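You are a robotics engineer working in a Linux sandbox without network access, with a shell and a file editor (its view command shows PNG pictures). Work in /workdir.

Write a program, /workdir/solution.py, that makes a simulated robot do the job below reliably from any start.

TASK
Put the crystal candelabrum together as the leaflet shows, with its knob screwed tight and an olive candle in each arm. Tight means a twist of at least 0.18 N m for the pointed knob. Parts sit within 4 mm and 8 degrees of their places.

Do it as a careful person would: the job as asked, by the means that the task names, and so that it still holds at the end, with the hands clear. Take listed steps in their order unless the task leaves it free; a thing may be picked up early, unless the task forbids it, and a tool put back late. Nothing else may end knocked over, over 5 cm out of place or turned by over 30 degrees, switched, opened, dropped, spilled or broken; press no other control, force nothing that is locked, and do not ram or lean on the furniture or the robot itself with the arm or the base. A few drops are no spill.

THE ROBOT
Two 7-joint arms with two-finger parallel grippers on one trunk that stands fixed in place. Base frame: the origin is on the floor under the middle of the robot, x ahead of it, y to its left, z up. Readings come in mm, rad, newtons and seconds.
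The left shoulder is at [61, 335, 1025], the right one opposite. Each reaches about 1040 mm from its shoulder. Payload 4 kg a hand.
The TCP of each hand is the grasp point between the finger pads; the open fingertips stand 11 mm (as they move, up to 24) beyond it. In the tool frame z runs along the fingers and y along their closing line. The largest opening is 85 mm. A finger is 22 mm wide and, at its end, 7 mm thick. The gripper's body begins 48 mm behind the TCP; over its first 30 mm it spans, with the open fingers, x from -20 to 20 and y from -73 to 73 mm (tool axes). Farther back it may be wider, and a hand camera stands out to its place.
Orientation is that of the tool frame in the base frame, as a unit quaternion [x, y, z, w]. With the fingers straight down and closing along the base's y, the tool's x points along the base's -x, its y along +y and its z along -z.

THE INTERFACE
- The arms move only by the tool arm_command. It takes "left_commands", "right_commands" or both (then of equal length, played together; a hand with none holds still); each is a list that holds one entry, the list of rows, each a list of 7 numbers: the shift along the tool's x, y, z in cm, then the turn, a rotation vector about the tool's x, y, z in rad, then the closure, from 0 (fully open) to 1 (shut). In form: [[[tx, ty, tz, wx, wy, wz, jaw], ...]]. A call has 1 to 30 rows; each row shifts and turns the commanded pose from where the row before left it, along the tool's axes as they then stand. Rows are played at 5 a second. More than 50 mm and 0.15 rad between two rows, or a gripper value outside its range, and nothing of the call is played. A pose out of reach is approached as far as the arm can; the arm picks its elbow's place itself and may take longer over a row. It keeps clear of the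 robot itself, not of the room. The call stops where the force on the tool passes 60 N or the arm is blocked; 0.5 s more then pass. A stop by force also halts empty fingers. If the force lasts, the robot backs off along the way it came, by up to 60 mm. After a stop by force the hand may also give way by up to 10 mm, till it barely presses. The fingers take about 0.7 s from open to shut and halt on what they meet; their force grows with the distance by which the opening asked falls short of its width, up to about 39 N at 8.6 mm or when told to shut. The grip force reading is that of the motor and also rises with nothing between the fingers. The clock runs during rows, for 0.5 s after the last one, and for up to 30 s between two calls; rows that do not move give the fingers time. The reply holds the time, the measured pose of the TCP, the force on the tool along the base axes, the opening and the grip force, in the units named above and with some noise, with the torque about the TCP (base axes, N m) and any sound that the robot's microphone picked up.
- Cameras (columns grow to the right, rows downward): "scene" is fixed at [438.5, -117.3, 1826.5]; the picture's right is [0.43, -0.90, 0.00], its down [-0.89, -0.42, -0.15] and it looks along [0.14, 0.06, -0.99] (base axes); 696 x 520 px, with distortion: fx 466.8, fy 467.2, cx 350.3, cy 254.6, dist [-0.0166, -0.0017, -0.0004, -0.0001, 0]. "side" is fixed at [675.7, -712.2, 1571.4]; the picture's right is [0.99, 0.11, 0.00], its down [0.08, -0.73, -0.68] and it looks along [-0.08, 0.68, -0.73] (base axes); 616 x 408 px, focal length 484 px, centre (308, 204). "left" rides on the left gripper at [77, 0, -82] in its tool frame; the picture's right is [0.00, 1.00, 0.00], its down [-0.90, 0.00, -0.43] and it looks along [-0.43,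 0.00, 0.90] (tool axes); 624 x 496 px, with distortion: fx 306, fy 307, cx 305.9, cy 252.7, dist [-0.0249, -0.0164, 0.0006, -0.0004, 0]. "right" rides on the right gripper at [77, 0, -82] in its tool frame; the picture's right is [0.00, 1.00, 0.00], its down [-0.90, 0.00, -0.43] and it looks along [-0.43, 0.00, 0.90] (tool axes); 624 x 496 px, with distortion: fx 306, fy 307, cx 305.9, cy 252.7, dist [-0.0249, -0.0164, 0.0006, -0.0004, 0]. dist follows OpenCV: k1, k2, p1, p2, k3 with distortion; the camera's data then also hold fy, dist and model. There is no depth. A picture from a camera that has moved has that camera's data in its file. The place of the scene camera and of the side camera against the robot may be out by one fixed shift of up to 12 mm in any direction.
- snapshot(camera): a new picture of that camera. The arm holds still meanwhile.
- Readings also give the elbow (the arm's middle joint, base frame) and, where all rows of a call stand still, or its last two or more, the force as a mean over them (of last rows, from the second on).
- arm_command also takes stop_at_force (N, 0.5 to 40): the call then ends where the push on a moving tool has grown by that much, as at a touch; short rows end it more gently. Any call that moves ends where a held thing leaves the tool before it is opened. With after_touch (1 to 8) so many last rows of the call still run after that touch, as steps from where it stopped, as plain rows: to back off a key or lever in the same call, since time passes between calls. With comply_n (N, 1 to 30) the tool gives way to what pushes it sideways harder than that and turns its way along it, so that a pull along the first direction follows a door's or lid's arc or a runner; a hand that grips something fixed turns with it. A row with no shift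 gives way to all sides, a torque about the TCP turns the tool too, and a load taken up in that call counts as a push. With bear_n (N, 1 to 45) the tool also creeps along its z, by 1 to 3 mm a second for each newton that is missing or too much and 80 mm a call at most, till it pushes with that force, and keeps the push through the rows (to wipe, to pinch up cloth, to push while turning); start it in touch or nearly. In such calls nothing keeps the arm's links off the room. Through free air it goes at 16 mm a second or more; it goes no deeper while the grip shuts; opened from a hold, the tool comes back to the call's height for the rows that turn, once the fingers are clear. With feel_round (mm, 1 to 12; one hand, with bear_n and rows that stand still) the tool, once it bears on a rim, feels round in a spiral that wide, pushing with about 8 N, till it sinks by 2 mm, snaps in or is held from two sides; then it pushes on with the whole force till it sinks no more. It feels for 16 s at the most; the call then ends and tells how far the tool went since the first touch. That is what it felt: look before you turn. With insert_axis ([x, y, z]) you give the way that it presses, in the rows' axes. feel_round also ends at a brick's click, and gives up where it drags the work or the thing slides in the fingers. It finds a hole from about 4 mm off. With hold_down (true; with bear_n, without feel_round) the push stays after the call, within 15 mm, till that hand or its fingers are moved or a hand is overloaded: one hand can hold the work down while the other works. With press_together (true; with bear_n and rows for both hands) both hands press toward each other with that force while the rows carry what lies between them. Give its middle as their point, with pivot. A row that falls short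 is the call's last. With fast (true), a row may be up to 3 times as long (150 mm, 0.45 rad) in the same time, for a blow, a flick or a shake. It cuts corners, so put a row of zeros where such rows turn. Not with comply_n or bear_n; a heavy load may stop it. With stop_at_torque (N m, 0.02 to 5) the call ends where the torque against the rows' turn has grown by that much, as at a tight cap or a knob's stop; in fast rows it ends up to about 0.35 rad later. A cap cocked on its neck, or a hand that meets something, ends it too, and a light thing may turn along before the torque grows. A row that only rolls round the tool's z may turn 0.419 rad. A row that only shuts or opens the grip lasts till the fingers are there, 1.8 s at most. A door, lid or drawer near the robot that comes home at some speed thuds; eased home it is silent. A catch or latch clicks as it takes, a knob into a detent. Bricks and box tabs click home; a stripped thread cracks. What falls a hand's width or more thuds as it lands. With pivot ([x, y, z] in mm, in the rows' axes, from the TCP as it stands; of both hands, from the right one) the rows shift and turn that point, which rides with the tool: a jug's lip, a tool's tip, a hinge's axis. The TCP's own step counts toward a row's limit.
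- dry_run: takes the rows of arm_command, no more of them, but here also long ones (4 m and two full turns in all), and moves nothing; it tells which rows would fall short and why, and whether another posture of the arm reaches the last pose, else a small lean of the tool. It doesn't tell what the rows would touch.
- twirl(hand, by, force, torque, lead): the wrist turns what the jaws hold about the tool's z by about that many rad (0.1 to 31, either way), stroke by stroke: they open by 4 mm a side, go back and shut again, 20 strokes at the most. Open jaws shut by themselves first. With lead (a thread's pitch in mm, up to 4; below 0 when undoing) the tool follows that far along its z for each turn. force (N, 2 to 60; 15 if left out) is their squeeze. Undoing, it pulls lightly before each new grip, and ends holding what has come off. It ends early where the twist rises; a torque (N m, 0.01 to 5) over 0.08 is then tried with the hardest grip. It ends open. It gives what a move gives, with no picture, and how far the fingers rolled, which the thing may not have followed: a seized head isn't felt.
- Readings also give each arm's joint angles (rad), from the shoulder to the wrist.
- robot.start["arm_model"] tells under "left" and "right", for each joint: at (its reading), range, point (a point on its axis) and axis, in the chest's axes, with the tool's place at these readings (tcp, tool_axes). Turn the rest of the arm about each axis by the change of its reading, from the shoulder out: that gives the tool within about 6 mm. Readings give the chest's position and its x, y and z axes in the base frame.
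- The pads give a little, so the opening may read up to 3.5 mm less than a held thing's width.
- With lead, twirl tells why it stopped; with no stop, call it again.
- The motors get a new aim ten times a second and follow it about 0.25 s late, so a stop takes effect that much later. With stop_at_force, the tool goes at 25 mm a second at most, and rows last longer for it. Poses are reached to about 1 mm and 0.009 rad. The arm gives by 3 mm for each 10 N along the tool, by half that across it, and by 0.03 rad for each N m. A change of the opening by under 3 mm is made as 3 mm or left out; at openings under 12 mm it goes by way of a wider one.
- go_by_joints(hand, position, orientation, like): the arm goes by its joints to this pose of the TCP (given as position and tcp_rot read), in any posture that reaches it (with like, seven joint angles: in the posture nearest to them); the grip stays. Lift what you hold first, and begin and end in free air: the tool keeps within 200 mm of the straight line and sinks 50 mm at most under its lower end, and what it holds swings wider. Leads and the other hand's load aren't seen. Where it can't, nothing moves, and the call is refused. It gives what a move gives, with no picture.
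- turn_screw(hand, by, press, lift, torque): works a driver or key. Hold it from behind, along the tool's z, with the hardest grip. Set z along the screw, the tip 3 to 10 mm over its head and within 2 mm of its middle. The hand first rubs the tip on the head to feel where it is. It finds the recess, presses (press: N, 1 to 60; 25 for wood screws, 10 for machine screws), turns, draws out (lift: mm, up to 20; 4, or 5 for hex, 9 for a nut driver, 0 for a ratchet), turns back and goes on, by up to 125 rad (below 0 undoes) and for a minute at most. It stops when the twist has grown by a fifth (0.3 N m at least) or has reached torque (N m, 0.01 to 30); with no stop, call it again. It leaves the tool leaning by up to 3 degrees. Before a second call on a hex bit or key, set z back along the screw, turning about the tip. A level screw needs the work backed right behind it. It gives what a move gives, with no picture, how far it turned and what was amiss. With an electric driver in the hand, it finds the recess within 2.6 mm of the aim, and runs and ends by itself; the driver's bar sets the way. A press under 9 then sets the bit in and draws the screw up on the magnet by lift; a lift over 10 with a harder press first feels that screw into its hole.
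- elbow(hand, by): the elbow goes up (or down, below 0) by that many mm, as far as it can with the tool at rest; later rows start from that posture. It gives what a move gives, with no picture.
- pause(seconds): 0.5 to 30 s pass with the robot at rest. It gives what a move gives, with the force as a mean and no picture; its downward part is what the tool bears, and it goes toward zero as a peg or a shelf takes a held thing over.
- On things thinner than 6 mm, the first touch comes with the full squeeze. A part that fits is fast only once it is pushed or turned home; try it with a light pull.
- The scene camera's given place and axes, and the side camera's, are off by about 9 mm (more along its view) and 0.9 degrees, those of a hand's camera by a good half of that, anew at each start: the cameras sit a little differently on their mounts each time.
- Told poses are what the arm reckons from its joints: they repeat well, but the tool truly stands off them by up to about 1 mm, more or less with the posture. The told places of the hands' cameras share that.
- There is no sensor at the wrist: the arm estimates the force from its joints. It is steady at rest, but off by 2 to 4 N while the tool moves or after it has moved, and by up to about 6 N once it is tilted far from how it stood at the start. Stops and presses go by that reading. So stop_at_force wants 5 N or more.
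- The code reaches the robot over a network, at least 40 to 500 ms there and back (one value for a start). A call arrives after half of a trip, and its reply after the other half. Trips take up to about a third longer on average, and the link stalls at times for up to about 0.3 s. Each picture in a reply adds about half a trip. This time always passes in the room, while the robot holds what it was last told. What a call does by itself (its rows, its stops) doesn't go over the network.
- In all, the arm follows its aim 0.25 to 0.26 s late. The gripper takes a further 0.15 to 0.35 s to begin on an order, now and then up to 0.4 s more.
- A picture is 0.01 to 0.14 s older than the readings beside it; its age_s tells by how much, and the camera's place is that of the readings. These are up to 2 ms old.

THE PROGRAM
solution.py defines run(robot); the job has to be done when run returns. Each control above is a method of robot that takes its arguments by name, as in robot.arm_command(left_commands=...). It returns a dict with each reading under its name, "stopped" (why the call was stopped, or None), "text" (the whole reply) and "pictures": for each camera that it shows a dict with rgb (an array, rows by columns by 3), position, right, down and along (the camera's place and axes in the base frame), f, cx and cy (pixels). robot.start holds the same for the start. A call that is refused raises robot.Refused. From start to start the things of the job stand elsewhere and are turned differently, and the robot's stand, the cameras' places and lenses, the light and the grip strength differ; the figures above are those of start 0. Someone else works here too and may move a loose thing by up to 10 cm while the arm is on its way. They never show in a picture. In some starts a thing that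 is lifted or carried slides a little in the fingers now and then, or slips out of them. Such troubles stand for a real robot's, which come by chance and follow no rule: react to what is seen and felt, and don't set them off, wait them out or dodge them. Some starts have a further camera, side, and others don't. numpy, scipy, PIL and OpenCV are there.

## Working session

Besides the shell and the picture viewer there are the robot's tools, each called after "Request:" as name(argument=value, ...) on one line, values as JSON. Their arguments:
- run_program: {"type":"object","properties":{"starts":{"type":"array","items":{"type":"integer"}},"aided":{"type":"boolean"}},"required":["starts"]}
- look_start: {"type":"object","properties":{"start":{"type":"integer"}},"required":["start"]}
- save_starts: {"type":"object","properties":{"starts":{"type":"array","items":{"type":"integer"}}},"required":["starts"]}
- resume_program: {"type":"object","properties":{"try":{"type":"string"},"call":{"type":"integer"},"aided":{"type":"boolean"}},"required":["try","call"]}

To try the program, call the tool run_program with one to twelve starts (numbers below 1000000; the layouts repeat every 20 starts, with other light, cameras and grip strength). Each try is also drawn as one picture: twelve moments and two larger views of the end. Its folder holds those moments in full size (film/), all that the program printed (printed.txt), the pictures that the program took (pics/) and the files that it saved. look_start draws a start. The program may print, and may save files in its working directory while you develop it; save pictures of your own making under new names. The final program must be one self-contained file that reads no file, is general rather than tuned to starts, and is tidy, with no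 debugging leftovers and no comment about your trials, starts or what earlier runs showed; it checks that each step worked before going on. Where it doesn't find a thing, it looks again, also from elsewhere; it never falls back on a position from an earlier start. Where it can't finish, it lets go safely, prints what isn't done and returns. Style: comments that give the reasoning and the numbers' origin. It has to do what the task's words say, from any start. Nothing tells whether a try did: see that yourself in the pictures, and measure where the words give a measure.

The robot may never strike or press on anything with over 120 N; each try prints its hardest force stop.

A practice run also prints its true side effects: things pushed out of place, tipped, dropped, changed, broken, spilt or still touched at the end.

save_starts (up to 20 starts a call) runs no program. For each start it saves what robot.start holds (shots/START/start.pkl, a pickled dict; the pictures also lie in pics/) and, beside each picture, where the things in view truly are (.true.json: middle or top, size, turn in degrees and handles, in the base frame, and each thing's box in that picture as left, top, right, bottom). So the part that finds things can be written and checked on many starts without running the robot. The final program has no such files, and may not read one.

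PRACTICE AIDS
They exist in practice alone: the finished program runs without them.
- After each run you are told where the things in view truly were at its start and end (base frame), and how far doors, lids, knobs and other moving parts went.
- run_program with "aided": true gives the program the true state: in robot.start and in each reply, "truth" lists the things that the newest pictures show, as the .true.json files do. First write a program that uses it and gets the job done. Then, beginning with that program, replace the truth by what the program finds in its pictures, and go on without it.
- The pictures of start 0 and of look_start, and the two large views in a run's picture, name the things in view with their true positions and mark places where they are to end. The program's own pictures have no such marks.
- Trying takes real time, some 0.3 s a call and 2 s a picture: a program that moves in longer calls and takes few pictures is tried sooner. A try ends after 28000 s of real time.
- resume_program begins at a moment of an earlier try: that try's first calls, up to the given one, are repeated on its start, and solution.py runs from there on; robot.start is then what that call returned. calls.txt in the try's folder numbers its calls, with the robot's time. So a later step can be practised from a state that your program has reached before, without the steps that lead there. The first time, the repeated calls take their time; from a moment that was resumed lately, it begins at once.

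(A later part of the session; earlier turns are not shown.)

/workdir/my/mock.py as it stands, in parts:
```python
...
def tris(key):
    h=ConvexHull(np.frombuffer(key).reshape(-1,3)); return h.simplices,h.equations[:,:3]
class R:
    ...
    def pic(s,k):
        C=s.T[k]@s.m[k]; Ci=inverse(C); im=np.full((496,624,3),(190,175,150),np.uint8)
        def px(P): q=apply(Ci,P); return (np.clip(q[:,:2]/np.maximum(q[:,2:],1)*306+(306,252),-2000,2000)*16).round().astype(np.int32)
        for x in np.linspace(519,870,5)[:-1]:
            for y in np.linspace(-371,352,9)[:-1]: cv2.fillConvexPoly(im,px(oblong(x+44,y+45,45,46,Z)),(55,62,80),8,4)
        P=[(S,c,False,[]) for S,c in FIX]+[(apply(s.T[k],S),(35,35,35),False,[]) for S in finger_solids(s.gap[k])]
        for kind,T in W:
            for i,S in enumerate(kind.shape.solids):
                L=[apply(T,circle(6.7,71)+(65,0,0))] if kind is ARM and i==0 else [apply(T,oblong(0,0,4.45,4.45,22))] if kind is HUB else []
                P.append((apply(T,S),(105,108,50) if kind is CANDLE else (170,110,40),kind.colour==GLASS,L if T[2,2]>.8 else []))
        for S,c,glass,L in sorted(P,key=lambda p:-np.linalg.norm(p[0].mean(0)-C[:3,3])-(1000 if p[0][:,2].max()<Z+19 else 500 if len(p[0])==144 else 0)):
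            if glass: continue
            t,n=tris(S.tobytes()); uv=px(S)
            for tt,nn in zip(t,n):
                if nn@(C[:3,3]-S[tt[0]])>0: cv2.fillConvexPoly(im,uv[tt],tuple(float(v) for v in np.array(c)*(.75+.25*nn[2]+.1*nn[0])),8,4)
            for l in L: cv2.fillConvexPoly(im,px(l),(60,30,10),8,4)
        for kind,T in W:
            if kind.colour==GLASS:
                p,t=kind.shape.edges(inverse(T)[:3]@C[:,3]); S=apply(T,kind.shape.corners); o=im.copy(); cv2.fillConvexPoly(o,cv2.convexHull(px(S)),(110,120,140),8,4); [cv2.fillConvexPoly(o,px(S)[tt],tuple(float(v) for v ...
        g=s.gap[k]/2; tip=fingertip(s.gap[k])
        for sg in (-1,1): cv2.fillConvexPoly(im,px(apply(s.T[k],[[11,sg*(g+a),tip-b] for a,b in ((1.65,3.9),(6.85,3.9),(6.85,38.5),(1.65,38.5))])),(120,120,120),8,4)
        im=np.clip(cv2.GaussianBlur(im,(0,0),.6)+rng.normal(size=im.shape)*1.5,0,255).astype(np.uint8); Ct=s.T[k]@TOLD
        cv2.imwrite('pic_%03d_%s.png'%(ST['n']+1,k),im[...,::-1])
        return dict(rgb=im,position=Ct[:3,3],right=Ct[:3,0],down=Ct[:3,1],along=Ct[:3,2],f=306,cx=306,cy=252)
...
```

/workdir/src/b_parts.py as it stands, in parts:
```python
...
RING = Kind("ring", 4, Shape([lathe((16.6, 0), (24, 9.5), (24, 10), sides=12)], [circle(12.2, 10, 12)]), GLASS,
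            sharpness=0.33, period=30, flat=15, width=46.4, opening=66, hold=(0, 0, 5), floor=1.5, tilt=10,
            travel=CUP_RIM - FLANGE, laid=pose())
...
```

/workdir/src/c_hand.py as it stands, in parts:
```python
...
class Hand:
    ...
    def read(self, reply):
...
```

View /workdir/my/a.png

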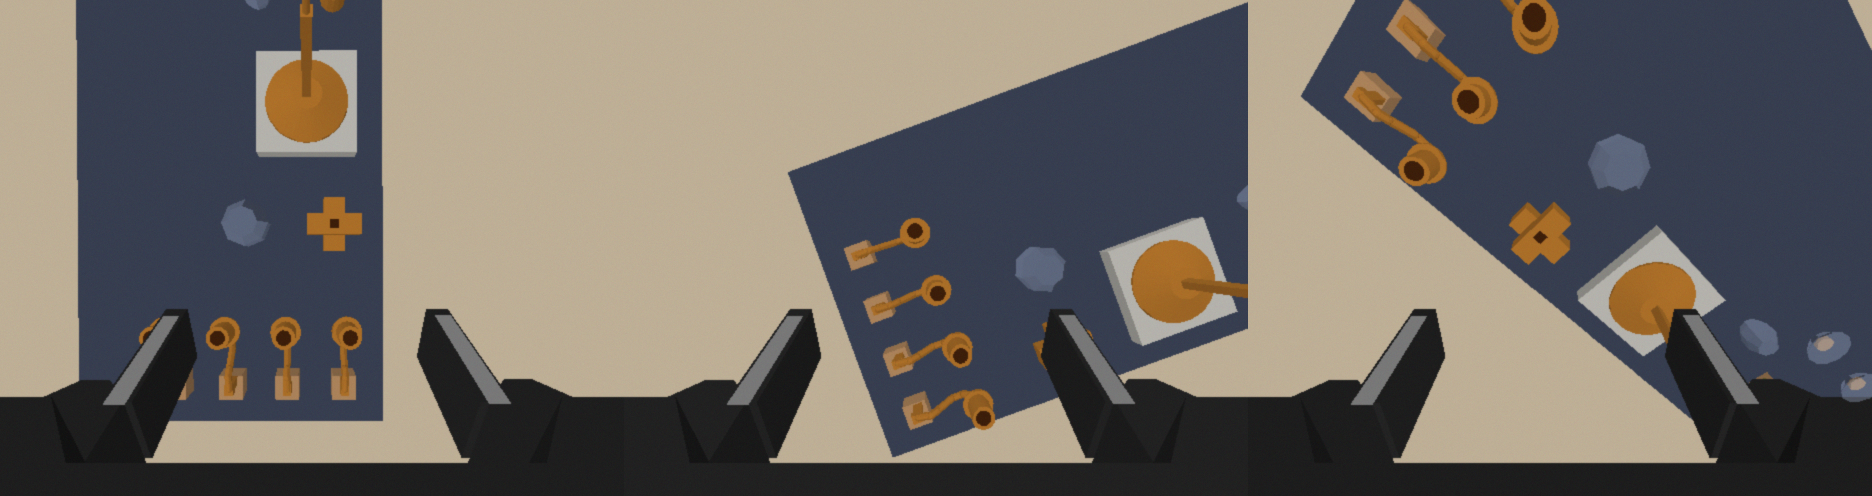

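```bash
cd /workdir && python3 - <<'EOF'
s=open('my/mock.py').read()
s=s.replace("im=cv2.addWeighted(im,.6,o,.4,0)","[cv2.polylines(o,[px(S)[tt]],True,(20,25,40),1,8,4) for tt in tris(S.tobytes())[0][::3] if kind is not RING]; im=cv2.addWeighted(im,.7,o,.3,0)")
open('my/mock.py','w').write(s)
EOF
time python3 my/mock.py 0 2>&1 | tail -20; cut -c1-200 /tmp/mock/log.txt | head -90
```

```text
candle: the candle met nothing at its place
candle: the candle is not where it was
candle: the candle met nothing at its place
candle: no loose candle is to be seen
done: the candelabrum is together
  22    44 stock 3.6s base [605.1 -10.1 746.6] -0.02 off [0.1 1.4 0. ] mat [ 520.1 -370.1] [870.1 349.9] missing {}
  22    44       candle [ 625. -308.  806.]  s2.19; candle [ 561. -229.  806.]  s2.12; candle [ 625. -229.  806.]  s2.08; candle [ 561. -308.  806.]  s1.64; arm [566. 251. 788.]  s1.02; arm [689. 251.
  23    44 PLAN 0.6s large bead left from [670. 123. 772.] [200.7  40.   -0. ] to [605. -10. 783.] [202.5  40.   -0. ]
  25    49   pre d [ 0.4 -0.   0. ] [0. 0. 0.] s1.31 j7 -55
  29    55   took gap 44.3 grip 0 held [0.1 0.  0. ]
  31    59   sight part d [-0.4 -0.2 -0.9] [-0.   0.4 -0. ] s0.70 guide d [-0.2 -1.3  0. ] yaw -0.0 s0.96 j7 -73
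  32    60   aim [  0.   -0.1 126.5]
  34    68   lower True [-0.1  0.  -0.8] F [0 0 0]
  38    72   shows True [-0.1  0.2  0. ] s1.74
  39    72 PLAN 0.4s hub left from [575. 124. 758.] [180.  25.   0.] to [605. -11. 835.] [180.  25.   0.]
  41    76   pre d [ 0.  -0.5  0. ] [0. 0. 0.] s0.98 j7 -29
  45    83   took gap 58 grip 0 held [ 0.1  0.  -0. ]
  47    87   sight part d [ 0.  -0.  -0.5] [-0. -0. -0.] s0.54 guide d [ 0.3 -0.1  0. ] yaw -0.0 s0.97 j7 -40
  48    88   aim [-0.   0.  74.5]
  49    93   lower True [-0.   0.  -0.5] F [0 0 0]
  53    97   shows True [0.1 0.2 0. ] s0.65
  54    97 PLAN 0.5s small bead right from [ 660. -135.  765.] [-65.4  10.    0. ] to [605. -11. 857.] [-67.5  10.    0. ]
  57   105   pre d [-0.1  1.7  0. ] [2.5 0.  0. ] s1.12 j7 101
  61   112   took gap 30.3 grip 0 held [ 0.   0.  -0.1]
  63   115   sight part d [ 0.  -0.  -0.9] [-0.   0.3  0.5] s0.56 guide d [-0.2  3.1  0. ] yaw -0.0 s0.73 j7 87
  64   116   aim [-0.  -0.1 52.5]
  65   120   lower True [-0.  0. -1.] F [0 0 0]
  69   125   shows True [-0.   0.3  0. ] s1.04
  70   125 PLAN 0.7s knob right from [ 575. -134.  758.] [-78.1   5.    0. ] to [605.  -8. 899.] [-75.   5.   0.]
  72   128   pre d [-0.1  1.2  0. ] [1. 0. 0.] s1.41 j7 84
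  76   135   took gap 26.2 grip 0 held [ 0.  0. -0.]
  78   138   sight part d [-0.   0.2 -0.2] [-0.   0.   0.1] s0.69 guide d [0.1 0.1 0. ] yaw -0.0 s0.67 j7 77
  79   139   aim [-0.  -0.  10.5]
  80   142   lower True [-0.  -0.  -0.2] F [0 0 0]
  87   330    ! twirl the twist at the wrist rose to the torque asked for []
  87   330   tight [605.1  -8.2 919. ]
  91   334   shows True [ 0.8 -0.5  0. ] s0.90
  92   334 PLAN 0.3s arm right from [566. 251. 788.] [-181.1   25.    -3. ] to [605. -33. 837.] [-180.   25.    0.]
  94   338   pre d [0.  2.8 0. ] [-90.    2.7   0. ] s1.18 j7 -57
  98   345   took gap 20.8 grip 0 held [-0.   0.  -0.1]
 100   350   sight part d [-0.4 -0.3  0. ] [ 0.2  0.3 -0.1] s0.53 guide d [0.1 1.8 0. ] yaw -0.0 s0.40 j7 -30
 101   351   aim [-0.   0.  23.3]
 102   354   lower True [-0.   0.   0.1] F [0 0 0]
 106   358   shows True [ 0.2 -0.   0. ] s1.01
 107   358 PLAN 0.1s arm left from [689. 251. 788.] [179.2  10.   -2.7] to [584. -10. 837.] [90. 10.  0.]
 110   365   pre d [0.3 0.1 0. ] [-89.6   2.7   0. ] s1.17 j7 -10
 114   372   took gap 20.8 grip 0 held [-0.   0.   0.1]
 116   377   sight part d [-0.3 -0.1 -0.5] [0.1 0.2 0. ] s0.69 guide d [-1.4 -2.3  0. ] yaw -0.1 s0.41 j7 58
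 117   379   aim [ 0.  -0.  23.4]
 118   382   lower True [ 0.  -0.  -0.5] F [0 0 0]
 122   386   shows True [ 0.1 -0.1  0. ] s1.00
 123   386 PLAN 0.1s arm right from [627. 251. 788.] [-181.8   35.    -3.3] to [625. -12. 837.] [-90.1  35.   -0. ]
 126   394   pre d [0.4 2.8 0. ] [-90.3   2.7   0. ] s1.08 j7 -57
 130   401   took gap 20.8 grip 0 held [0. 0. 0.]
 132   407   sight part d [ 0.2 -0.3  0.3] [ 0.3 -0.1 -0.2] s0.39 guide d [1.8 3.5 0. ] yaw -0.7 s0.30 j7 78
 133   408   aim [-0.  -0.  23.2]
 134   411   lower True [-0.  -0.   0.2] F [0 0 0]
 138   415   shows True [0.  0.2 0. ] s0.87
 139   415 PLAN 0.1s arm left from [750. 251. 788.] [179.5  10.   -2.7] to [606.  13. 837.] [-0.7 10.   0. ]
 142   422   pre d [ 1.1 -0.1  0. ] [-89.6   2.7   0. ] s1.17 j7 -10
 146   429   took gap 20.8 grip 0 held [-0.  0. -0.]
 149   437   sight part d [ 0.   0.3 -0.7] [ 0.1 -0.1  0.2] s0.70 guide d [-1.4 -2.2  0. ] yaw -0.3 s0.41 j7 158
 150   439   aim [ 0.  -0.1 23.4]
 151   442   lower True [ 0.  -0.1 -0.6] F [0 0 0]
 155   446   shows True [-0.2 -0.2  0. ] s0.97
 156   446 PLAN 0.8s ring right from [ 709. -219.  752.] [-135.1   10.    -0. ] to [605.  77. 881.] [-135.1    8.6    1.4]
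 159   454   pre d [1.  0.4 0. ] [0. 0. 0.] s2.28 j7 38
 163   461   took gap 46.4 grip 0 held [0.  0.  0.1]
 165   465   sight part d [ 0.2  0.1 -0.4] [-0.  -0.2  0.2] s0.39 guide d [1.8 3.1 0. ] yaw 89.7 s0.87 j7 8
 166   467   aim [ 0.1 -0.  29.1]
 167   470   lower True [ 0.  -0.  -0.8] F [0 0 0]
 171   474   shows True [0.  0.1 0. ] s0.86
 172   474 PLAN 0.6s ring right from [ 709. -314.  752.] [-134.2    5.     0. ] to [516. -12. 881.] [-134.9    6.4    1.4]
 174   479   pre d [1.3 0.3 0. ] [0.1 0.  0. ] s2.30 j7 46
 178   486   took gap 46.4 grip 0 held [-0.  0. -0.]
 180   491   sight part d [ 0.2  0.1 -0.7] [ 0.   0.2 -0.2] s0.43 guide d [1.1 4.3 0. ] yaw 179.9 s0.81 j7 9
 181   492   aim [ 0. -0. 29.]
 182   495   lower True [-0.  -0.  -0.8] F [0 0 0]
 186   500   shows True [-0. -0.  0.] s1.88
 187   500 PLAN 0.3s ring right from [ 791. -314.  752.] [-135.4   15.     0. ] to [694. -10. 881.] [-136.1   13.6   -1.5]
 189   504   pre d [1.3 0.2 0. ] [-0.1  0.   0. ] s2.24 j7 48
 193   511   took gap 46.4 grip 0 held [-0.   0.  -0.1]
 195   515   sight part d [ 0.1  0.1 -0.5] [-0.  0. -0.] s0.36 guide d [0.4 0.3 0. ] yaw -0.7 s0.96 j7 19
 196   517   aim [ 0.  -0.  28.9]
 197   520   lower True [-0.   0.1 -0.6] F [0 0 0]
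 201   524   shows True [0.1 0.  0. ] s1.65
 202   524 PLAN 0.3s ring right from [ 791. -219.  752.] [-165.   15.    0.] to [605. -98. 881.] [-165.6   15.5   -2. ]
 204   528   pre d [1.5 0.3 0. ] [0.3 0.  0. ] s2.22 j7 7
 208   534   took gap 46.4 grip 0 held [-0.  0.  0.]
 210   538   sight part d [ 0.   0.1 -0.6] [ 0.   0.1 -0. ] s0.40 guide d [0.4 0.2 0. ] yaw -90.0 s0.87 j7 -9
 211   540   aim [ 0.  0. 29.]
 212   543   lower True [-0.   0.  -0.8] F [0 0 0]
 216   547   shows True [-0.1 -0.1  0. ] s2.32
 217   547 PLAN 1.2s candle right from [ 625. -308.  806.] [-150.1   15.2   -0.3] to [607.  81. 884.] [-149.8   14.     1.8]
 219   550   pre d [1.2 0.9 0. ] [-0.  -0.7  0.8] s0.76 j7 32
real	0m36.169s
user	0m38.308s
sys	0m0.467s
```

```bash
cd /workdir; ls; wc -l src/*.py
```

```text
log.txt
my
pics
runs
shots
solution.py
src
start0
  381 src/a_core.py
   72 src/b_parts.py
  127 src/c_hand.py
  225 src/d_find.py
  106 src/e_plan.py
  111 src/f_bench.py
  307 src/g_job.py
 1329 total
```

```bash
cd /workdir; cat src/a_core.py src/b_parts.py
```

```text
import heapq
import itertools
from dataclasses import dataclass
from functools import cache, cached_property

import cv2
import numpy as np
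from scipy import ndimage
from scipy.spatial import ConvexHull
from scipy.spatial.transform import Rotation

UP = np.array([0.0, 0.0, 1.0])


# ---------------------------------------------------------------- poses (4 x 4, mm and degrees)

def pose(xyz=(0, 0, 0), yaw=0.0, pitch=0.0, roll=0.0):
    T = np.eye(4)
    T[:3, :3] = Rotation.from_euler("ZYX", [yaw, pitch, roll], degrees=True).as_matrix()
    T[:3, 3] = xyz
    return T


def step(d):
    """The small motion d: a shift d[:3] and a rotation vector d[3:]."""
    T = np.eye(4)
    T[:3, :3] = cv2.Rodrigues(np.radians(np.asarray(d[3:6], float)))[0]
    T[:3, 3] = d[:3]
    return T


def inverse(T):
    out = np.eye(4)
    out[:3, :3] = T[:3, :3].T
    out[:3, 3] = -T[:3, :3].T @ T[:3, 3]
    return out


def apply(T, points):
    return np.asarray(points, float) @ T[:3, :3].T + T[:3, 3]


def shifted(T, by):
    T = T.copy()
    T[:3, 3] += by
    return T


def about(point, motion):
    """The same motion, but turning about this point."""
    return shifted(motion, point - motion[:3, :3] @ point)


def heading(vector):
    return np.degrees(np.arctan2(vector[1], vector[0]))


def angle_between(a, b):
    return np.degrees(np.arccos(np.clip(np.dot(a, b) / np.linalg.norm(a) / np.linalg.norm(b), -1, 1)))


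def wrap(angle, period=360.0):
    return (angle + period / 2) % period - period / 2


def ramp(value, zero, one):
    return np.clip((value - zero) / (one - zero), 0, 1)


def lattice(*axes):
    return np.stack(np.meshgrid(*axes, indexing="ij"), -1)


def disc(radius):
    return cv2.getStructuringElement(cv2.MORPH_ELLIPSE, (2 * round(radius) + 1,) * 2)


# ---------------------------------------------------------------- shapes

def circle(radius, z, sides=24):
    a = np.arange(sides) * 2 * np.pi / sides
    return np.c_[radius * np.cos(a), radius * np.sin(a), np.full(sides, float(z))]


def lathe(*profile, sides=24):
    """Corners of a turned solid with the given (radius, height) outline."""
    return np.vstack([circle(r, z, sides) for r, z in profile])


def box(xs, ys, zs):
    return np.array(list(itertools.product(xs, ys, zs)), float)


def oblong(x, y, half_x, half_y, z):
    return np.array([[x + a * half_x, y + b * half_y, z] for a, b in ((-1, -1), (1, -1), (1, 1), (-1, 1))])


def tube(path, radius):
    """One solid for each stretch of a bent rod that runs through these (x, z)."""
    ball = lathe(*[(radius * np.cos(a), radius * np.sin(a)) for a in np.radians([-80, -50, -17, 17, 50, 80])], sides=10)
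    return [np.vstack([ball + (a[0], 0, a[1]), ball + (b[0], 0, b[1])]) for a, b in zip(path, path[1:])]


class Shape:
    """A union of convex solids, with points along every edge that a picture may show.

    `lines` are closed outlines on upward faces, such as the mouths of holes."""

    def __init__(self, solids, lines=(), spacing=2.0):
        self.solids = [np.asarray(s, float) for s in solids]
        self.corners = np.vstack(self.solids)
        hulls = [ConvexHull(s) for s in self.solids]
        self.faces = [np.unique(h.equations.round(4), axis=0) for h in hulls]
        rows = []

        def add(a, b, n1, n2, sharp, own=None):
            count = max(1, round(np.linalg.norm(b - a) / spacing))
            points = a + (b - a) * ((np.arange(count) + 0.5) / count)[:, None]
            if own is not None:  # an edge that runs into another of the solids is no edge
                sides = [self.depth(points + 0.3 * u - 0.05 * v, skip=own) for u, v in ((n1, n2), (n2, n1))]
                points = points[np.maximum(*sides) < 0]
            rows.extend([*p, *(b - a) / np.linalg.norm(b - a), *n1, *n2, sharp] for p in points)

        for own, hull in enumerate(hulls):
            normals = hull.equations[:, :3]
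            for i, (triangle, neighbours) in enumerate(zip(hull.simplices, hull.neighbors)):
                for k, j in enumerate(neighbours):
                    bend = normals[i] @ normals[j]
                    if i < j and bend < 0.9999:
                        add(*hull.points[np.delete(triangle, k)], normals[i], normals[j], bend < 0.6, own)
        for line in lines:
            for a, b in zip(line, np.roll(line, -1, axis=0)):
                add(a, b, UP, UP, True)
        rows = np.array(rows)
        self.points, self.tangents, self.n1, self.n2 = np.split(rows[:, :12], 4, axis=1)
        self.sharp = rows[:, 12] > 0

    @cached_property
    def filling(self):
        """Points that fill the shape evenly."""
        low, high = self.corners.min(axis=0), self.corners.max(axis=0)
        pitch = np.prod(high - low) ** (1 / 3) / 9
        points = lattice(*[np.arange(a + pitch / 2, b, pitch) for a, b in zip(low, high)]).reshape(-1, 3)
        return points[self.depth(points) > 0]

    @cached_property
    def middle(self):
        return self.filling.mean(axis=0)

    def depth(self, points, skip=None):
        """How deep the points lie in the shape; outside, roughly minus their distance."""
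        depth = np.full(len(points), -np.inf)
        for i, faces in enumerate(self.faces):
            if i != skip:
                depth = np.maximum(depth, -(points @ faces[:, :3].T + faces[:, 3]).max(axis=1))
        return depth

    def hides(self, eye, points):
        """Which lines of sight from the eye to the points pass through the shape."""
        hidden = np.zeros(len(points), bool)
        for faces in self.faces:
            height = faces[:, :3] @ eye + faces[:, 3] + 0.05
            rate = (points - eye) @ faces[:, :3].T
            with np.errstate(divide="ignore", invalid="ignore"):
                crossing = -height / rate
            enter = np.where(rate < 0, crossing, 0).max(axis=1)
            leave = np.where(rate > 0, crossing, 1).min(axis=1)
            hidden |= enter < np.minimum(leave, 0.999)
        return hidden

    def edges(self, eye):
        """Points and tangents of the outline and of the sharp edges that face the eye."""
        sight = eye - self.points
        a, b = (np.einsum("ij,ij->i", n, sight) > 0 for n in (self.n1, self.n2))
        shown = np.flatnonzero((a != b) | (a & self.sharp))
        if len(self.solids) > 1:
            shown = shown[~self.hides(eye, self.points[shown])]
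        return self.points[shown], self.tangents[shown]


# ---------------------------------------------------------------- the gripper

FULL_GAP = 85.3


def fingertip(gap):
    """How far the fingertips stand beyond the TCP: they swing on links, from 11 mm to 24.4 mm."""
    return np.interp(gap, [0, 21, 31, 42, 53, 64, 75, FULL_GAP], [24.4, 24.3, 23.6, 22.4, 20.7, 18.3, 15.1, 11.0])


def finger_solids(gap):
    tip, inner = fingertip(gap), gap / 2
    solids = [box((-21, 21), (-45, 45), (-95, -47))]
    for s in (-1, 1):
        solids.append(box((-11, 11), (s * inner, s * (inner + 7.5)), (tip - 38, tip)))
        solids.append(np.vstack([box((-14, 14), (s * (inner + 0.5), s * (inner + 21)), (tip - 62, tip - 40)),
                                 box((-14, 14), (s * (inner + 7), s * (inner + 14)), (tip - 34,))]))
        solids.append(np.vstack([box((-20, 20), (s * (inner + 12), s * (inner + 26)), (tip - 44,)),
                                 box((-20, 20), (s * 10, s * max(64, inner + 33)), (-80,))]))
    return solids


@cache
def gripper_points(gap):
    """Points all over the hand, 7 mm apart at most."""
    shape = Shape(finger_solids(gap) + [
        lathe((38, -230), (38, -100), sides=12),  # body
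        box((-58, -35), (-18, 18), (-123, -85)),  # plug
        box((66, 98), (-16, 16), (-116, -84)),  # camera
        box((30, 82), (-16, 16), (-130, -100)),  # its bracket
        box((0, 80), (-50, 50), (-175, -140))], spacing=4)  # the white housing above it
    points = lattice(*[np.arange(a, b, 7.0) for a, b in zip(shape.corners.min(0), shape.corners.max(0))]).reshape(-1, 3)
    return np.vstack([shape.corners, shape.points, points[abs(shape.depth(points) - 3.5) <= 3.5]])


class PadSides:
    """The outlines of the pads' light sides, which face the camera: a ruler right where things are held."""

    def __init__(self, gap):
        near, far, ys = fingertip(gap) - 38.5, fingertip(gap) - 3.9, gap / 2 + np.array([1.65, 6.85])
        rows = [(11, y, z, 0, 0, 1) for y in ys for z in np.arange(near + 1, far, 1.5)]
        rows += [(11, y, z, 0, 1, 0) for y in ys.mean() + np.array([-1.7, 0, 1.7]) for z in (near, far)]
        self.rows = np.vstack([rows, np.array(rows) * (1, -1, 1, 1, 1, 1)])

    def edges(self, eye):
        return self.rows[:, :3], self.rows[:, 3:]


# ---------------------------------------------------------------- pictures

FAINT = 4.0  # levels per pixel: a gentler slope is mostly grain or the mat's pattern
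COLOURS = BRASS, OLIVE, GLASS, PALE, BLUE = range(5)  # wood counts as brass


def camera_pose(picture):
    T = np.eye(4)
    u, _, vt = np.linalg.svd(np.array([picture["right"], picture["down"], picture["along"]], float).T)
    T[:3, :3], T[:3, 3] = u @ vt, picture["position"]
    return T


def sample(image, uv):
    """Values of the image at the points uv (... x 2), interpolated."""
    flat = np.clip(uv, -9, 9999).reshape(-1, 2).astype(np.float32)
    grid = np.resize(flat, (len(flat) // 512 + 1, 512, 2))  # remap takes no long rows
    values = cv2.remap(image, grid, None, cv2.INTER_LINEAR, borderMode=cv2.BORDER_CONSTANT)
    return values.reshape(-1, *image.shape[2:])[:len(flat)].reshape(uv.shape[:-1] + image.shape[2:])


class View:
    """One picture of a hand's camera, with the pose of the tool that took it."""

    def __init__(self, hand, picture):
        self.hand, self.gap = hand, hand.gap
        self.tool = camera_pose(picture) @ inverse(hand.told_mount)
        self.tool[:3, 3] = hand.at[:3, 3]
        self.focal = np.array([picture["f"], picture.get("fy", picture["f"])], float)
        self.centre = np.array([picture["cx"], picture["cy"]], float)
        self.distortion = np.array(picture.get("dist", [0] * 5), float)
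        self.rgb = cv2.GaussianBlur(np.asarray(picture["rgb"], np.float32), (0, 0), 0.7)

    def forget(self):
        """Drops what was worked out with an older estimate of the camera's mount."""
        for name in ("free", "colours"):
            vars(self).pop(name, None)

    @property
    def camera(self):
        return self.tool @ self.hand.mount

    def pixels(self, q):
        """Picture positions of points in the camera's axes."""
        depth = np.maximum(q[..., 2], 1.0)
        x, y = q[..., 0] / depth, q[..., 1] / depth
        k1, k2, p1, p2, k3 = self.distortion
        r = np.minimum(x * x + y * y, 2.2)  # beyond the picture's corners the polynomial folds back
        g = 1 + r * (k1 + r * (k2 + r * k3))
        u = x * g + 2 * p1 * x * y + p2 * (r + 2 * x * x)
        v = y * g + 2 * p2 * x * y + p1 * (r + 2 * y * y)
        return np.stack([u, v], -1) * self.focal + self.centre

    def project(self, points):
        return self.pixels(apply(inverse(self.camera), points))

    @cached_property
    def free(self):
        """1 where the picture is not filled by the hand's own fingers."""
        fingers = np.zeros(self.rgb.shape[:2], np.uint8)
        for solid in finger_solids(self.gap):
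            outline = np.clip(self.pixels(apply(inverse(self.hand.mount), solid)), -3000, 3000)
            cv2.fillConvexPoly(fingers, cv2.convexHull(outline.round().astype(np.int32)), 1)
        fingers = cv2.dilate(fingers, disc(2 if self.hand.calibrated else 12))
        return np.pad(1 - fingers[4:-4, 4:-4], 4).astype(np.float32)

    @cached_property
    def tensor(self):
        """The products xx, xy and yy of the colour gradient."""
        gx, gy = (cv2.Sobel(self.rgb, cv2.CV_32F, *d, scale=1 / 8) for d in ((1, 0), (0, 1)))
        return np.stack([(gx * gx).sum(2), (gx * gy).sum(2), (gy * gy).sum(2)], -1)

    @cached_property
    def colours(self):
        """How much each pixel looks like each of COLOURS, from 0 to 1.

        Logarithms of colour ratios hardly change with the light. Red to blue is -0.3 for the mat, 0.1 to 0.3 for
        plinth and table, and over 0.55 for wood, brass and wax; green to red is 0 for wax, -0.2 or less for the others.
        Glass has no colour: it shows as fine edges on the mat that belong to nothing else."""
        r, g, b = np.log(self.rgb + 4).transpose(2, 0, 1)
        brightness = self.rgb.mean(axis=2)
        yellow = ramp(r - b, 0.3, 0.5)
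        olive = yellow * ramp(g - r, -0.13, -0.06) * ramp(brightness, 190, 150)
        pale = ramp(brightness, 90, 125) * (1 - yellow)
        opaque = cv2.dilate(np.maximum(cv2.erode(pale, disc(3)), cv2.erode(yellow, disc(1))), disc(7))
        glitter = ramp(np.sqrt(self.tensor[..., 0] + self.tensor[..., 2]) / (brightness + 20), 0.015, 0.06)
        maps = [yellow - olive, olive, glitter * (1 - opaque), pale, ramp(r - b, -0.03, -0.18)]
        return (np.dstack(maps) * self.free[..., None]).astype(np.float32)

    def edges(self, shape, T, behind=(), masked=True):
        """Visible edge points of a shape at T in the camera's axes, their pixels and their normals there.

        `behind` lists what may stand in front of it, as (shape, pose in the base frame)."""
        points, tangents = shape.edges(inverse(T)[:3, 3])
        uv = self.pixels(apply(T, points))
        along = self.pixels(apply(T, points + tangents)) - uv
        length = np.linalg.norm(along, axis=1)
        depth = apply(T, points)[:, 2]
        shown = (length * depth > 0.3 * self.focal[0]) & (depth > 20)  # not seen end-on
        if masked:
            shown &= sample(self.free, uv) > 0.5
        for other, at in behind:
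            to_other = inverse(at) @ self.camera
            shown[shown] = ~other.hides(to_other[:3, 3], apply(to_other @ T, points[shown]))
        return points[shown], uv[shown], along[shown, ::-1] * (1, -1) / length[shown, None]

    def nearest_edges(self, uv, normals, reach):
        """Offsets along the normals to the best colour edge within reach (px), and its slope."""
        t = np.arange(-reach - 1, reach + 1.01, 0.5)
        profile = sample(self.rgb, uv[:, None] + normals[:, None] * t[:, None])
        slope = np.linalg.norm(profile[:, 2:] - profile[:, :-2], axis=2)
        left, mid, right = slope[:, :-2], slope[:, 1:-1], slope[:, 2:]
        merit = np.where((mid >= left) & (mid > right), np.sqrt(mid) * np.exp(-0.5 * (t[2:-2] / reach) ** 2), 0)
        best = np.arange(len(uv)), merit.argmax(axis=1)
        left, mid, right = left[best], mid[best], right[best]
        offset = t[2:-2][best[1]] + 0.25 * (left - right) / np.minimum(left - 2 * mid + right, -1e-6)
        return np.clip(offset, -reach - 1, reach + 1), np.where(merit[best] > 0, mid, 0)

    def edge_match(self, uv, normals):
        """From -1 to 1: how much more the picture changes across the edges than along them."""
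        J = sample(self.tensor, uv)
        nx, ny = normals[..., 0], normals[..., 1]
        across = J[..., 0] * nx * nx + 2 * J[..., 1] * nx * ny + J[..., 2] * ny * ny
        total = J[..., 0] + J[..., 2]
        return (2 * across - total) / (total + FAINT ** 2)


def fit_edges(items, spread, reaches):
    """Parameters x, each near 0 within its `spread`, that lay the shapes' edges on the pictures' edges.

    An item is (view, shape, x -> pose in the camera's axes, what hides it, whether the fingers do)."""
    spread = np.asarray(spread, float)
    x, free = np.zeros(len(spread)), np.flatnonzero(spread)
    for reach in reaches:
        errors, slopes, weights = [], [], []
        for view, shape, place, behind, masked in items:
            points, uv, normals = view.edges(shape, place(x), behind, masked)
            if len(points):
                offset, strength = view.nearest_edges(uv, normals, reach)
                moved = [view.pixels(apply(place(x + 0.01 * e), points)) - uv for e in np.eye(len(x))[free]]
                errors.append(offset)
                slopes.append(np.einsum("kij,ij->ik", np.array(moved), normals) / 0.01)
                weights.append(strength ** 2 / (strength ** 2 + FAINT ** 2))
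        if not errors:
            break
        error, J, weight = np.concatenate(errors), np.vstack(slopes), np.concatenate(weights)
        # Neighbouring points err together, so each counts as a measurement of 1 px only.
        prior, dx = spread[free] ** -2.0, np.zeros(len(free))
        for _ in range(5):
            w = weight / (1 + ((error - J @ dx) / max(0.5, reach / 3)) ** 2)
            dx = np.linalg.solve(J.T @ (J * w[:, None]) + np.diag(prior), J.T @ (w * error) - prior * x[free])
        x[free] += dx
    return x


# ---------------------------------------------------------------- the kit
# All sizes were measured in close pictures. Each part has its origin in the middle of its underside and z along
# its axis; the base's origin lies on the mat.

def lying(height, roll=0.0, pitch=90.0):
    """The pose of a part on its side, rolled so that one pair of its flats stands upright."""
    return pose((0, 0, height), pitch=pitch) @ pose(yaw=roll)


@dataclass(eq=False)
class Kind:
    name: str
    count: int
    shape: Shape
    colour: int
    sharpness: float  # its usual edge score in pictures; glass has the faintest edges
    period: float  # it looks the same when turned by this much about its axis
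    flat: float  # direction across one pair of the faces that the pads can hold
    width: float  # finger gap with these faces held
    opening: float  # finger gap for getting round it
    hold: tuple  # the point that goes between the pads
    floor: float  # the fingertips stay above this level of the part
    tilt: float  # the tool's tilt at which the camera sees best where the part goes
    travel: float  # how far it slides from first touch to its seat
    laid: np.ndarray  # its pose over the mat as it is laid out
    fallen: tuple = ()  # its other poses of rest
    stand: Shape = None  # what holds it as it is laid out

    def rest(self, index):
        """One of its poses of rest, with its middle over the origin."""
        T = (self.laid, *self.fallen)[index]
        return shifted(T, -apply(T, self.shape.middle) * (1, 1, 0))


BASE = Shape([box((-55, 55), (-55, 55), (0, 18)), lathe((45, 18), (45, 19), (16, 36), sides=48),
              box((-4, 4), (-4, 4), (36, 145)), lathe((2.5, 145), (2.5, 158.5))], spacing=3)
BLOCK = Shape([lathe((17, 0), (17, 22), sides=12)])  # encloses a square wooden block at any turn
SLOT_RADIUS, CUP_RADIUS = 21.5, 65.0  # stem to slot, and tenon to cup
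FLANGE, CUP_FLOOR, CUP_RIM = 46.0, 49.0, 71.0  # levels of an arm
CUP_SOLIDS = [lathe((10.4, FLANGE), (10.4, CUP_RIM)), lathe((15, FLANGE - 2), (15, FLANGE))]
CUP = Shape(CUP_SOLIDS, [circle(6.7, CUP_RIM)], spacing=1.2)

LARGE_BEAD = Kind("large bead", 1, Shape([lathe((15, 0), (24, 15), (24, 37), (15, 52), sides=8)]), GLASS,
                  sharpness=0.4, period=45, flat=22.5, width=44.3, opening=66, hold=(0, 0, 27), floor=2, tilt=30, travel=122.5,
                  laid=pose(), fallen=(lying(22.2, 22.5),))
SMALL_BEAD = Kind("small bead", 1, Shape([lathe((10.4, 0), (16.5, 10.5), (16.5, 25.5), (10.4, 36), sides=8)]), GLASS,
                  sharpness=0.4, period=45, flat=22.5, width=30.3, opening=52, hold=(0, 0, 18), floor=2, tilt=20, travel=48.5,
                  laid=pose(), fallen=(lying(15.2, 22.5),))
HUB = Kind("hub", 1, Shape([box((-29, 29), (-11, 11), (0, 22)), box((-11, 11), (-29, 29), (0, 22))],
                           [oblong(0, 0, 4.45, 4.45, 22)]
                           + [oblong(s * SLOT_RADIUS, 0, 4.8, 2.7, 22) for s in (-1, 1)]
                           + [oblong(0, s * SLOT_RADIUS, 2.7, 4.8, 22) for s in (-1, 1)], spacing=1.5), BRASS,
           sharpness=0.7, period=90, flat=0, width=58, opening=76, hold=(0, 0, 12), floor=2, tilt=25, travel=70.5, laid=pose())
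KNOB = Kind("knob", 1, Shape([lathe((13.5, 0), (13.5, 16), (0.4, 36), sides=12)]), BRASS,
            sharpness=0.55, period=30, flat=15, width=26.2, opening=46, hold=(0, 0, 12), floor=2.5, tilt=0, travel=6.5,
            laid=pose(), fallen=(lying(13.0, 15), lying(19.8, 15, 123)))
ARM = Kind("arm", 4, Shape([solid + (CUP_RADIUS, 0, 0) for solid in CUP_SOLIDS]
                           + [box((-4.5, 4.5), (-2.5, 2.5), (0, 19.3)), box((-5.8, 5.8), (-4, 4), (19.3, 27.3))]
                           + tube([(0, 24.5), (14.5, 30.2), (21.7, 25.5), (39.4, 11.7), (53.9, 12), (64.7, 22.6),
                                   (CUP_RADIUS, 41)], 3.4), [circle(6.7, CUP_RIM) + (CUP_RADIUS, 0, 0)]), BRASS,
           sharpness=0.7, period=360, flat=0, width=20.8, opening=42, hold=(CUP_RADIUS, 0, 58), floor=FLANGE + 2, tilt=10,
           travel=19.3, laid=pose((0, 0, 3.2), pitch=2.7),  # it sags by the play of its tenon
           fallen=tuple(pose((0, 0, 3), pitch=-8, roll=s * 86) for s in (-1, 1)), stand=BLOCK)
RING = Kind("ring", 4, Shape([lathe((16.6, 0), (24, 9.5), (24, 10), sides=12)], [circle(12.2, 10, 12)]), GLASS,
            sharpness=0.33, period=30, flat=15, width=46.4, opening=66, hold=(0, 0, 5), floor=1.5, tilt=10,
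            travel=CUP_RIM - FLANGE, laid=pose())
CANDLE = Kind("candle", 4, Shape([lathe((6.5, 0), (6.5, 113), (1.5, 125)), lathe((0.7, 125), (0.7, 131), sides=8)]),
              OLIVE, sharpness=0.48, period=15, flat=0, width=12.9, opening=36, hold=(0, 0, 85), floor=30, tilt=15,
              travel=CUP_RIM - CUP_FLOOR, laid=pose(), fallen=(lying(6.5),), stand=BLOCK)
KINDS = (LARGE_BEAD, HUB, SMALL_BEAD, KNOB, ARM, RING, CANDLE)  # in the leaflet's order
```

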